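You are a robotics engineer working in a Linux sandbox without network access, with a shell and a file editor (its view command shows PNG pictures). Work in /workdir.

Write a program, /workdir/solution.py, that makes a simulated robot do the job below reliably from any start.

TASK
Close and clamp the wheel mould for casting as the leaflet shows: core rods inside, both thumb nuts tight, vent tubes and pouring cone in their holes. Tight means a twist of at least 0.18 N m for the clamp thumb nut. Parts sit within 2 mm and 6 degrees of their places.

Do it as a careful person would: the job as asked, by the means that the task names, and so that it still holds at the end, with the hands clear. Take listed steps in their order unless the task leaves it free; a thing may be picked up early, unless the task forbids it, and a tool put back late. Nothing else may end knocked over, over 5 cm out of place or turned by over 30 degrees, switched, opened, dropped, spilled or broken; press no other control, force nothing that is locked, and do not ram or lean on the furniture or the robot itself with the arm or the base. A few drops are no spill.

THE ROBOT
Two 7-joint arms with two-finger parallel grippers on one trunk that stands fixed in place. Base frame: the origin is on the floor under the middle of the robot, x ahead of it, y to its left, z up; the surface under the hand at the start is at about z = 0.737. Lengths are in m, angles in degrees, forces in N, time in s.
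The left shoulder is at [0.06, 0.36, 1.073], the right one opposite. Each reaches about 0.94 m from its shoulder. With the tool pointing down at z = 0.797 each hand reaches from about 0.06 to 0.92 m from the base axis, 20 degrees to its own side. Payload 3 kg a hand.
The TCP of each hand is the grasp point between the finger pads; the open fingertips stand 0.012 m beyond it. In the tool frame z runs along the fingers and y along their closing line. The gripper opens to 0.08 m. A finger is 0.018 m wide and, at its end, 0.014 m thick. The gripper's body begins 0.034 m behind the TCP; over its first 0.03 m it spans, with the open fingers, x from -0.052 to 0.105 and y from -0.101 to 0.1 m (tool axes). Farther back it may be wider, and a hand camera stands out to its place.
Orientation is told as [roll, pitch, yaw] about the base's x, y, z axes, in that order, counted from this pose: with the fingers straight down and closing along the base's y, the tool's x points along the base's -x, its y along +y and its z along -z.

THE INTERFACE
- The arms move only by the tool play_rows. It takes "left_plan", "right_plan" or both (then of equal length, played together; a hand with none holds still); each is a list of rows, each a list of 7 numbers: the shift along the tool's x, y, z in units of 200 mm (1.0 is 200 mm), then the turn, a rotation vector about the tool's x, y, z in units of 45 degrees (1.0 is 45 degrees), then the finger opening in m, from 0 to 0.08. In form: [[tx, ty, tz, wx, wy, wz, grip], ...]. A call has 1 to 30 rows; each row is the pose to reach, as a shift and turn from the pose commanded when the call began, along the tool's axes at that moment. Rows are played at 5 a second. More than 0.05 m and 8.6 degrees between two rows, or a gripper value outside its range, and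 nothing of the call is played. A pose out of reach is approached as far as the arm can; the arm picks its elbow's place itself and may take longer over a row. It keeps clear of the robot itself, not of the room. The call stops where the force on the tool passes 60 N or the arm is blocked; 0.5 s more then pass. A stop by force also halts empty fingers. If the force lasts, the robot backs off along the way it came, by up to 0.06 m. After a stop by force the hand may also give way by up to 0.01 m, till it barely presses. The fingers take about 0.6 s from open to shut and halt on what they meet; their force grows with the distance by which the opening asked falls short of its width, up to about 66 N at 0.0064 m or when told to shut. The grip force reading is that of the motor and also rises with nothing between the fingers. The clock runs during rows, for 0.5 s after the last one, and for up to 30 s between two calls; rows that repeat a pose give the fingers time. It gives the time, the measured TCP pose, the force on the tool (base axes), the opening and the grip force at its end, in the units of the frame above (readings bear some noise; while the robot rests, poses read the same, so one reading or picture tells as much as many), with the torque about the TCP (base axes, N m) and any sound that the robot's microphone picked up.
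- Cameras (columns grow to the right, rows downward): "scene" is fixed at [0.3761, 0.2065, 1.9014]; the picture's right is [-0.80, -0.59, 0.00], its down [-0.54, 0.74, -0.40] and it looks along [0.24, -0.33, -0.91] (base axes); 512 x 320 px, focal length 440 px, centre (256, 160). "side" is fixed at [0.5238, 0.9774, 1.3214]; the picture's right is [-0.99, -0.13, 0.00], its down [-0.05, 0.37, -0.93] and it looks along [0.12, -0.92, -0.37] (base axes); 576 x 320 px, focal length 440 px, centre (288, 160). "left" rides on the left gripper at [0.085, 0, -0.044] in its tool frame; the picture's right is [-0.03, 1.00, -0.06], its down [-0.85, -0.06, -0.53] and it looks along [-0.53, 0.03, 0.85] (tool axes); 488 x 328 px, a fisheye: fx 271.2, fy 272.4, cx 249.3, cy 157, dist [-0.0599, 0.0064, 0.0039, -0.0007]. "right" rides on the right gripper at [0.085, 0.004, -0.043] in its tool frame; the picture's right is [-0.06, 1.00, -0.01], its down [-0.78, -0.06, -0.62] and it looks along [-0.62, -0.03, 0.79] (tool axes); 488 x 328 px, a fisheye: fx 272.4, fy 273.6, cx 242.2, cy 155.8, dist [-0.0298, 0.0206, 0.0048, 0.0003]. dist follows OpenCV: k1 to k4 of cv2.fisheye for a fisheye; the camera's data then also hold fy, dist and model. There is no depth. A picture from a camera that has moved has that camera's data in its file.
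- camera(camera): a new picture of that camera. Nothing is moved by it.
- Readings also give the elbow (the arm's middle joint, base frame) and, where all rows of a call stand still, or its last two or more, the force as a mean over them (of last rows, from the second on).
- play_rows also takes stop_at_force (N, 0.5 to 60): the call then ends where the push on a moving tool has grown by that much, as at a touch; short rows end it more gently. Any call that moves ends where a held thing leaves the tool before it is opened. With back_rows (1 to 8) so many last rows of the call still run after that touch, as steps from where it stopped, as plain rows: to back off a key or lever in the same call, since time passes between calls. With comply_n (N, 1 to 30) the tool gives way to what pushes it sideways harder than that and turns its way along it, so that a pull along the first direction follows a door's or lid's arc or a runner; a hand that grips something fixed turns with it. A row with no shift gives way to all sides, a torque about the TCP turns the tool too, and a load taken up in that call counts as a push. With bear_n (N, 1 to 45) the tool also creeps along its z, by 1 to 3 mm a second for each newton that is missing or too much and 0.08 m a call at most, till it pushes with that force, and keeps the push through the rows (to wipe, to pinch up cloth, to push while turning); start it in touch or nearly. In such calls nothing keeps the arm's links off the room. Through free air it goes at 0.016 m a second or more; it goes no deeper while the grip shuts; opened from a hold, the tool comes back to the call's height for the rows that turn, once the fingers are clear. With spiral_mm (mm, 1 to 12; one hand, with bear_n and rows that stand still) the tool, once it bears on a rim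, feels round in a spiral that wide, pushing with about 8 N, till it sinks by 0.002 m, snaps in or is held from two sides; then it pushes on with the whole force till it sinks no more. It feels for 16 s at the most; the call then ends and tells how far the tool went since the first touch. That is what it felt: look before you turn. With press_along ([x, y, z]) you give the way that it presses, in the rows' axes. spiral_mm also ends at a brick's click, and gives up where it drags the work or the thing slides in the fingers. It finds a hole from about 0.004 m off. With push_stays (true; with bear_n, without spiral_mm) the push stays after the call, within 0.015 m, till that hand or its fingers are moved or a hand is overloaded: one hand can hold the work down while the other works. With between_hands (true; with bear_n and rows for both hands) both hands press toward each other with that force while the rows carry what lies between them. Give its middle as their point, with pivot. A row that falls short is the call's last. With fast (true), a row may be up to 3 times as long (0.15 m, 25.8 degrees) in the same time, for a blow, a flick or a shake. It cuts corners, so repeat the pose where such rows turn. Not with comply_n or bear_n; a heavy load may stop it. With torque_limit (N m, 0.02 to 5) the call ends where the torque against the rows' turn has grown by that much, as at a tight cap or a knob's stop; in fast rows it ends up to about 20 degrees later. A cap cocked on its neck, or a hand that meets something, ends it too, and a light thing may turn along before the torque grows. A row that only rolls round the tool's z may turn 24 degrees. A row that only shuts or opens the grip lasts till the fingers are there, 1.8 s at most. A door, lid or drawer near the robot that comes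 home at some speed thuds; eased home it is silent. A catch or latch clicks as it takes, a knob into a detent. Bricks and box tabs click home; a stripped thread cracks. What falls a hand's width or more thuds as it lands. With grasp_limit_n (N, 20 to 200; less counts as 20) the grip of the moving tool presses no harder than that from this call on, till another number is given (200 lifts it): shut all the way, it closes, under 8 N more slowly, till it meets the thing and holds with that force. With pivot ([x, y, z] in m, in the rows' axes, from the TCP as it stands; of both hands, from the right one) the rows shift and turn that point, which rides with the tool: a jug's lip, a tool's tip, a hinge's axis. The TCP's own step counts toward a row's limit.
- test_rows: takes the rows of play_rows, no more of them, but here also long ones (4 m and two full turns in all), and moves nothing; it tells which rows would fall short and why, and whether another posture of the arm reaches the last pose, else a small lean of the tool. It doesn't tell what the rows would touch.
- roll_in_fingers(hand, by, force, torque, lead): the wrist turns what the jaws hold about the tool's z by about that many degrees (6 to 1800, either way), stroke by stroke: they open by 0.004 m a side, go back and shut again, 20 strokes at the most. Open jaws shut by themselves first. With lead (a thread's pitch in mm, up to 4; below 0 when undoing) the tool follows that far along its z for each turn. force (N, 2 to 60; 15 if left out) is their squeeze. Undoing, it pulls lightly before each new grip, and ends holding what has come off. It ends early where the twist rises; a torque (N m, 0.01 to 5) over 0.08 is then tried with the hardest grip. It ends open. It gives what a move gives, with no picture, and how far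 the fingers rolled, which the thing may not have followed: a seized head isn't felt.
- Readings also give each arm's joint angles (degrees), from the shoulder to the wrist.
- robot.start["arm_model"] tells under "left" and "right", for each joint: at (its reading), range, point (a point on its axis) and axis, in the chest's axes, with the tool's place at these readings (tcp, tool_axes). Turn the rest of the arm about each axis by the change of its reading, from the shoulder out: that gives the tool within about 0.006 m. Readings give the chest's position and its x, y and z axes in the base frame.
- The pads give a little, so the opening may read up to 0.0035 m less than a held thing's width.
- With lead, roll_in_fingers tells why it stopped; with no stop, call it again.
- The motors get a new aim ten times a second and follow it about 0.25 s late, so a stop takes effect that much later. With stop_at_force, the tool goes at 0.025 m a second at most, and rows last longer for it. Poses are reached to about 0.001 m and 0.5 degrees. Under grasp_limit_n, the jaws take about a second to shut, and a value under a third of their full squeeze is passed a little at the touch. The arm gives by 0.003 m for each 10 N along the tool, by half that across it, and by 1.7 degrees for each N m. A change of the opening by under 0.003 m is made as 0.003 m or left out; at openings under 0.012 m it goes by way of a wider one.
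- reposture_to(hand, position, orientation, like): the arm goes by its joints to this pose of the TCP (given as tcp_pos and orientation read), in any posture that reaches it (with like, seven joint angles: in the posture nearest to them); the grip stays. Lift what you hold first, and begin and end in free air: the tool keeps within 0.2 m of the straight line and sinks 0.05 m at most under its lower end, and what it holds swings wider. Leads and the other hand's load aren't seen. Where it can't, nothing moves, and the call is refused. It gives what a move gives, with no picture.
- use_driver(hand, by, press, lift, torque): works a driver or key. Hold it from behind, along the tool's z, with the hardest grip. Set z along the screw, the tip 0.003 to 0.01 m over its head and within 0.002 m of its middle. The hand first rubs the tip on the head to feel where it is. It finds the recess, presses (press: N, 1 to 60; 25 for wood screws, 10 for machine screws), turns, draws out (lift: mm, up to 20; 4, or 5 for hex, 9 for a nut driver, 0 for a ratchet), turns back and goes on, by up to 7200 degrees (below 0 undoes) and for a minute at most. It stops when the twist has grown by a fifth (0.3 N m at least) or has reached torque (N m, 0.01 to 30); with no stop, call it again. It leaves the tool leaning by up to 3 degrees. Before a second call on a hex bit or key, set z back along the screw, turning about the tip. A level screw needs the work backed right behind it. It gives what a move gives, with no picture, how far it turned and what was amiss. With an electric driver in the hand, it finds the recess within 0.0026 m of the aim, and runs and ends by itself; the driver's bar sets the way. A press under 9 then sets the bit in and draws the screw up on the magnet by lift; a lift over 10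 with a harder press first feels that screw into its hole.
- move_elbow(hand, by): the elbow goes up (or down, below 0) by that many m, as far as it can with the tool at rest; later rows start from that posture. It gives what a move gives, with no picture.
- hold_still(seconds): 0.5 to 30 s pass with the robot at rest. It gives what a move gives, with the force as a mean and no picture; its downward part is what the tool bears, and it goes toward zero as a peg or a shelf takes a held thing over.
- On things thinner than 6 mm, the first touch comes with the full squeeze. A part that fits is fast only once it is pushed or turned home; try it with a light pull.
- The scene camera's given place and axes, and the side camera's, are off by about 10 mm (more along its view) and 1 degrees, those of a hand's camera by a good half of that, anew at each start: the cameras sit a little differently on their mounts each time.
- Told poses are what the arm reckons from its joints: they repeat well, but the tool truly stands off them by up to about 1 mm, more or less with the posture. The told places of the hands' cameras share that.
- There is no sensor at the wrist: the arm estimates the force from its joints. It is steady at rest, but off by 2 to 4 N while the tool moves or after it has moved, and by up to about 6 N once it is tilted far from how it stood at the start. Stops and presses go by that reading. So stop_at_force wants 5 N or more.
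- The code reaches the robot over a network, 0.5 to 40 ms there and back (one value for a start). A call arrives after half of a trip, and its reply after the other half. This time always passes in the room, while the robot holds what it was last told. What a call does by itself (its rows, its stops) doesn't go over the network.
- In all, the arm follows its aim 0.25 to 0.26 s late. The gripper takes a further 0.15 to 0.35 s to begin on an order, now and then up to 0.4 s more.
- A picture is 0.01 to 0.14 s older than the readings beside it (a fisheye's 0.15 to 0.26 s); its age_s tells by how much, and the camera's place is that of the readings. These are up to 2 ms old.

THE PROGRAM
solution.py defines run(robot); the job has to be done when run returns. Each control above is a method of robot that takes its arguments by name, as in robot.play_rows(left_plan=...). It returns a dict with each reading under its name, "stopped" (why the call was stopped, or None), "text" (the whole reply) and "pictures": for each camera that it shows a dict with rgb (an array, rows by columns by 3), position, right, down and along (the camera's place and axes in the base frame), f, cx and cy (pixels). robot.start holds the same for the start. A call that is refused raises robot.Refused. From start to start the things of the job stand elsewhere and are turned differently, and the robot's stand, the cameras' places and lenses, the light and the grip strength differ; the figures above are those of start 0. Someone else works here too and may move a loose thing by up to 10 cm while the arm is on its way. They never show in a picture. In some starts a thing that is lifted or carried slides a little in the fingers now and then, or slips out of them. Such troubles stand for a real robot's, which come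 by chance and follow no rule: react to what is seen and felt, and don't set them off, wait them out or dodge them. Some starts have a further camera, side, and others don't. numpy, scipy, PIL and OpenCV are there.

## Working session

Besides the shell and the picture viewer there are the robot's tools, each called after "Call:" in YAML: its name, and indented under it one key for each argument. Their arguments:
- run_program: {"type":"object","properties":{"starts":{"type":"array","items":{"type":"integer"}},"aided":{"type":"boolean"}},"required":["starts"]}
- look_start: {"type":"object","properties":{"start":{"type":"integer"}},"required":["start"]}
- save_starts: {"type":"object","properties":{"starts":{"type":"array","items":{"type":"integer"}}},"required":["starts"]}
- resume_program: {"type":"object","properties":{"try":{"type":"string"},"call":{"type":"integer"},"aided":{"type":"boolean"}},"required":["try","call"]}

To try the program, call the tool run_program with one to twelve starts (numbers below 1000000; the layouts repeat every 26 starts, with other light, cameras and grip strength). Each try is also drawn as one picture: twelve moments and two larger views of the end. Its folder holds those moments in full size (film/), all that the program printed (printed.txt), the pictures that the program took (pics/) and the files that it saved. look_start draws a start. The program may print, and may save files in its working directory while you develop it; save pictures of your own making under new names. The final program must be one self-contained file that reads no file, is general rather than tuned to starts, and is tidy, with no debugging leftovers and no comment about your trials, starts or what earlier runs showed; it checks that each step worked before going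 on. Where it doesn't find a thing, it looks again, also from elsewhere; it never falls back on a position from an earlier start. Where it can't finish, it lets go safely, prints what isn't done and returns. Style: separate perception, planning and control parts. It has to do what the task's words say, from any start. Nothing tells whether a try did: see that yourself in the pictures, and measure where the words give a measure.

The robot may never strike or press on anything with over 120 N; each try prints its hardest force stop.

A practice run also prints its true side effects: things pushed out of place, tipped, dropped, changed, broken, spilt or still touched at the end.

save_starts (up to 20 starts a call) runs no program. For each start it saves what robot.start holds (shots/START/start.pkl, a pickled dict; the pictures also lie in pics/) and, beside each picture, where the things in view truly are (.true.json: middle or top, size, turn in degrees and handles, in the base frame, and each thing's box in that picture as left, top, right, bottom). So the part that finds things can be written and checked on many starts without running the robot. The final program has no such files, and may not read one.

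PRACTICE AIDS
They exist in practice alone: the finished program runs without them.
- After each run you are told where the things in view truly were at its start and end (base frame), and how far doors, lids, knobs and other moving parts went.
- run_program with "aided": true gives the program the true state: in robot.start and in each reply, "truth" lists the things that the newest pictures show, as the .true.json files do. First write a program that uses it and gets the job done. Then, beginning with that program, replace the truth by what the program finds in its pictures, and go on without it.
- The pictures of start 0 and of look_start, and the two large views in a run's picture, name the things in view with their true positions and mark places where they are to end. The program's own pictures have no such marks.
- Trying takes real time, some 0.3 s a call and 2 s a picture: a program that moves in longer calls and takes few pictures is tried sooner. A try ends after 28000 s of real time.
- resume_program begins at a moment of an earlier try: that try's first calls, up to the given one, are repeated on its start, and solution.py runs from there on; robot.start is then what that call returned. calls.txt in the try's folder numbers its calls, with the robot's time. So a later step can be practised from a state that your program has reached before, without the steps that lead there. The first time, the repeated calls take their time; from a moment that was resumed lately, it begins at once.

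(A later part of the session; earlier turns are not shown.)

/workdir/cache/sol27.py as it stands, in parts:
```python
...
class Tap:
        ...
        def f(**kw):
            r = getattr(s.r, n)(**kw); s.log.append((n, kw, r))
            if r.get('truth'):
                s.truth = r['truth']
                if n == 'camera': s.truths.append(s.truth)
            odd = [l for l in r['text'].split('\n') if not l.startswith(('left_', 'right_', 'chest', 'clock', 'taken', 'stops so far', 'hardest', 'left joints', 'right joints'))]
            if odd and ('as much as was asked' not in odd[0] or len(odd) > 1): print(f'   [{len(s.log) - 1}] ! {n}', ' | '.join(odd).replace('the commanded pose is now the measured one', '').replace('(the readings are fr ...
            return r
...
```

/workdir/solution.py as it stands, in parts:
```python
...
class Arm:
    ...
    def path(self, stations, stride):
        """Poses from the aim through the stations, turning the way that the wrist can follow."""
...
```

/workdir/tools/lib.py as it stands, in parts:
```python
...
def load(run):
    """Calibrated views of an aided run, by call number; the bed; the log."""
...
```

View /workdir/view/m.png

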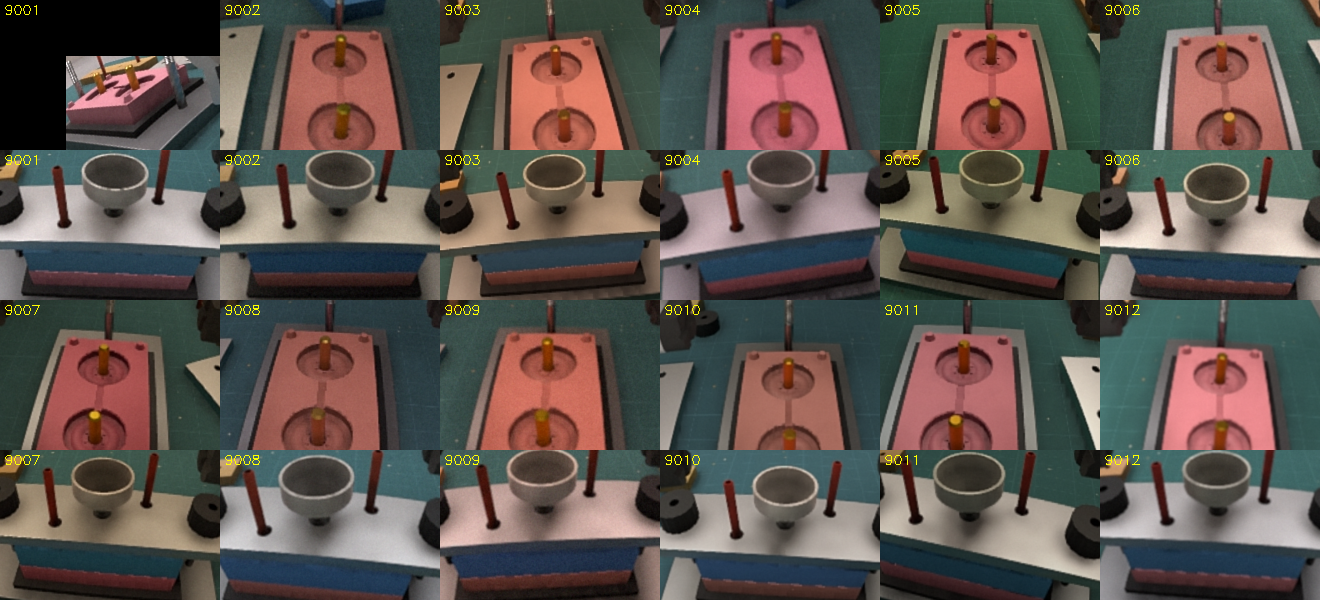

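```bash
cd /workdir && cmp solution.py runs/049_start9001/solution.py && echo same; grep -n 'open(\|note(\|pickle\|truth\|import ' solution.py; grep -n '#' solution.py | grep -v '=====' ; python3 - <<'E'
import glob,os,json
fs=sorted(glob.glob('/workdir/runs/049_start9001/pics/*t.png'),key=lambda f:int(os.path.basename(f).split('_')[0]))
print(len(fs))
print(' '.join(f"{os.path.basename(f)[:-4]}:{','.join('%.0f'%(100*x) for x in json.load(open(f[:-3]+'json'))['position'])}" for f in fs))
E
```

```text
same
7:import functools
8:import itertools
9:from collections import Counter, namedtuple
11:import cv2
12:import numpy as np
13:from numpy.linalg import inv as inverse
14:from scipy import ndimage
15:from scipy.spatial import KDTree
16:from scipy.spatial.transform import Rotation
19:# Shapes: frames, and what the parts look like
100:# How the colour changes from outside an outline to inside it. A crease may go either way.
295:# Perception: cameras, fitting shapes to pictures, and finding the parts
468:        # The bright side of an edge spreads a little into the dark one.
658:# The mix of the logarithms of red, green and blue by which each kind of part stands out by about 1.
897:# What a hand has to keep clear of: points on things, the level under them, and the least room to leave.
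954:# Planning: what an arm reaches, what a hand would touch, and how to take each part
1014:# How far down a standing part the fingertips may reach, and where a lying one is taken, in millimetres from its foot.
1021:# A grip: the tool's pose and its way out in the part's frame, the width gripped, and the fingers' opening round it.
1023:# One hand's move of a part from one pose to another. A part that lies is picked up by the other hand first.
1249:# Control: moving an arm, and what a hand does with a part
1674:# The job
1677:# A step of the leaflet: the part, the part that takes it, the place of its foot there, and the level where it enters.
1687:# Rounds of views for each hand: how far ahead of the mat's middle, how far out, and turned how far outward.
153
000_left:50,22,112 000_right:40,-27,104 002_left:50,22,112 003_right:40,-26,104 007_left:55,-6,97 011_right:61,-6,95 014_right:62,-7,89 016_right:63,-7,86 019_right:60,-7,93 021_right:60,-4,89 024_right:68,-12,89 026_right:74,-9,89 032_left:61,-6,96 035_left:62,-5,89 037_left:63,-5,86 040_left:59,-4,92 042_left:59,-8,89 045_left:68,-0,89 047_left:74,-4,89 050_left:54,2,97 052_left:78,10,97 055_left:77,30,97 057_left:54,21,97 061_right:55,-14,97 064_right:80,-21,97 066_right:77,-42,97 069_right:55,-33,97 073_left:68,3,91 075_left:68,3,88 078_left:69,26,88 080_left:60,28,88 083_left:65,27,83 090_left:65,27,82 095_left:68,3,84 106_left:68,3,88 108_left:62,-2,91 110_left:62,-1,88 113_left:65,22,88 115_left:65,13,88 118_left:65,18,84 122_left:65,18,82 126_left:62,-2,86 134_left:62,-2,88 137_left:62,3,91 139_left:62,3,88 141_left:78,23,88 143_left:70,19,88 147_left:74,21,85 150_left:74,21,83 154_left:62,3,86 163_left:62,3,88 167_right:68,-16,90 169_right:68,-16,87 171_right:56,-20,87 173_right:59,-29,87 177_right:57,-24,83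 183_right:57,-24,80 188_right:68,-16,86 200_right:68,-16,87 202_right:68,-16,91 204_right:68,-16,88 206_right:76,-17,88 208_right:82,-15,88 211_right:81,-16,83 219_left:54,2,97 222_left:77,10,97 224_left:77,30,97 226_left:54,21,97 229_right:55,-15,97 232_right:80,-21,97 234_right:77,-42,97 236_right:55,-34,97 239_right:83,-18,90 241_right:88,-13,90 253_left:54,2,97 255_left:78,10,97 257_left:76,30,97 259_left:54,21,97 263_right:55,-15,97 265_right:80,-21,97 267_right:77,-42,97 269_right:55,-34,97 272_right:68,-13,90 274_right:68,-13,87 276_right:77,-16,87 278_right:82,-15,87 281_right:82,-15,82 285_right:82,-15,80 289_right:68,-13,87 301_right:68,-13,87 303_right:61,-6,91 305_right:61,-6,88 307_right:67,-29,88 310_right:74,-35,88 313_right:70,-32,83 317_right:70,-32,81 321_right:61,-6,88 328_right:59,2,87 352_right:61,-6,88 356_left:65,8,92 358_left:65,8,89 400_left:65,9,92 402_left:65,9,89 419_left:65,9,92 421_left:65,9,89 424_right:60,-17,92 427_right:60,-17,89 429_right:73,-29,89 431_right:76,-37,89 434_right:74,-33,83 437_right:74,-33,81 441_right:60,-17,89 445_right:59,-8,87 468_right:60,-17,89 470_right:63,-20,92 472_right:63,-20,89 510_right:63,-20,92 512_right:63,-20,89 515_left:68,3,92 517_left:68,3,89 621_right:68,-15,92 623_right:68,-15,89 666_left:68,3,92 668_left:68,3,89 702_right:67,-15,92 704_right:67,-15,89 734_left:64,5,92 736_left:64,5,89 738_left:70,18,89 740_left:65,11,89 743_left:68,15,87 746_left:68,15,84 750_left:64,5,91 760_left:64,5,88 763_left:67,0,94 765_left:67,0,90 767_left:74,14,90 769_left:68,7,90 772_left:71,11,87 778_left:71,11,84 782_left:67,0,91 789_left:67,0,89 800_left:67,0,90 804_right:65,-15,94 806_right:65,-15,91 808_right:71,-18,91 810_right:76,-26,91 813_right:73,-22,86 817_right:74,-22,84 821_right:65,-15,91 830_right:65,-15,91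 832_right:56,-6,94 834_right:56,-6,91
```

View /workdir/runs/049_start9001/film.png

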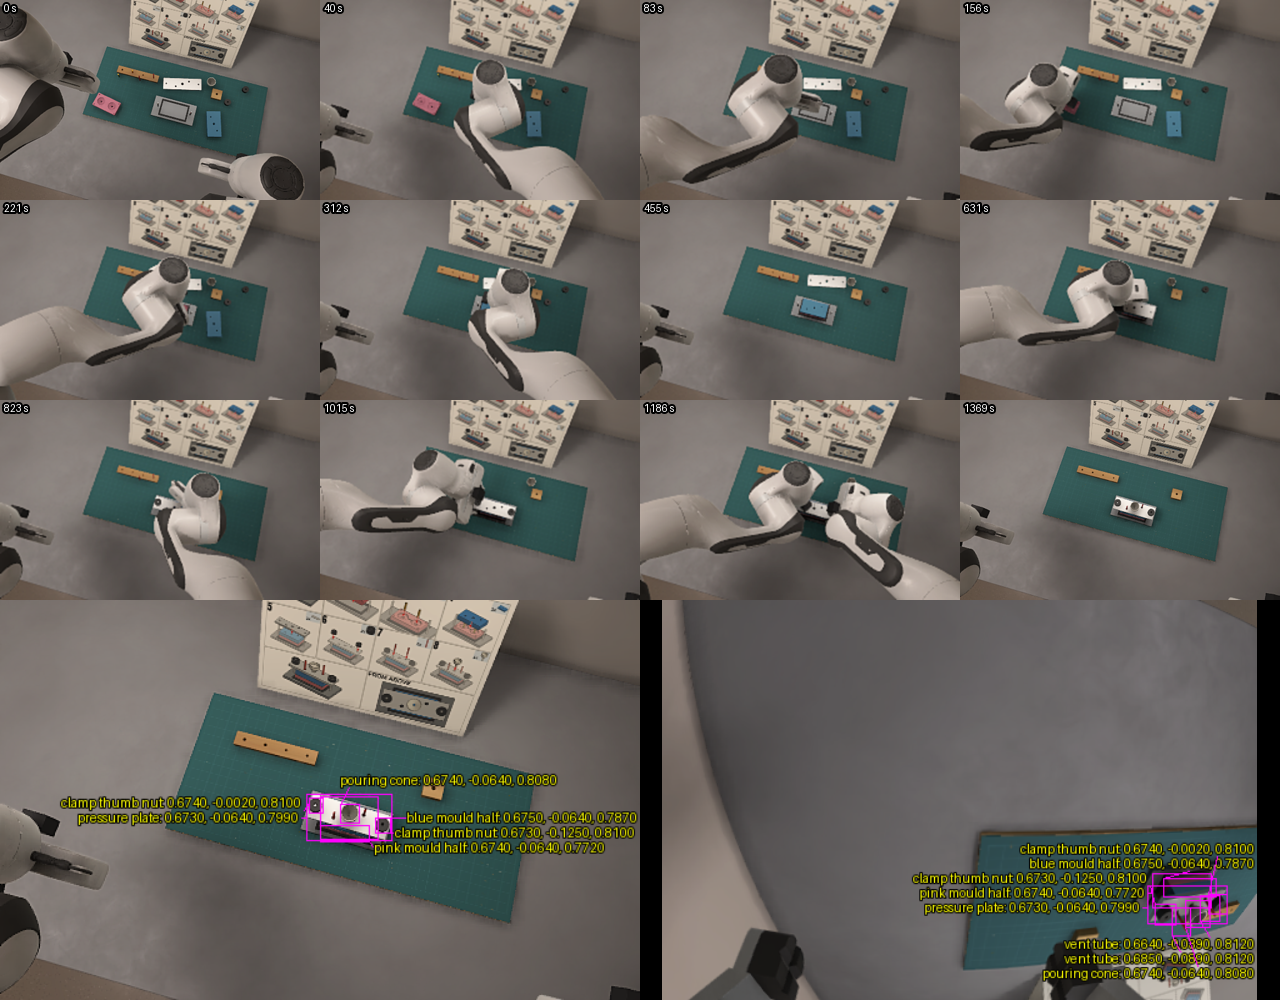

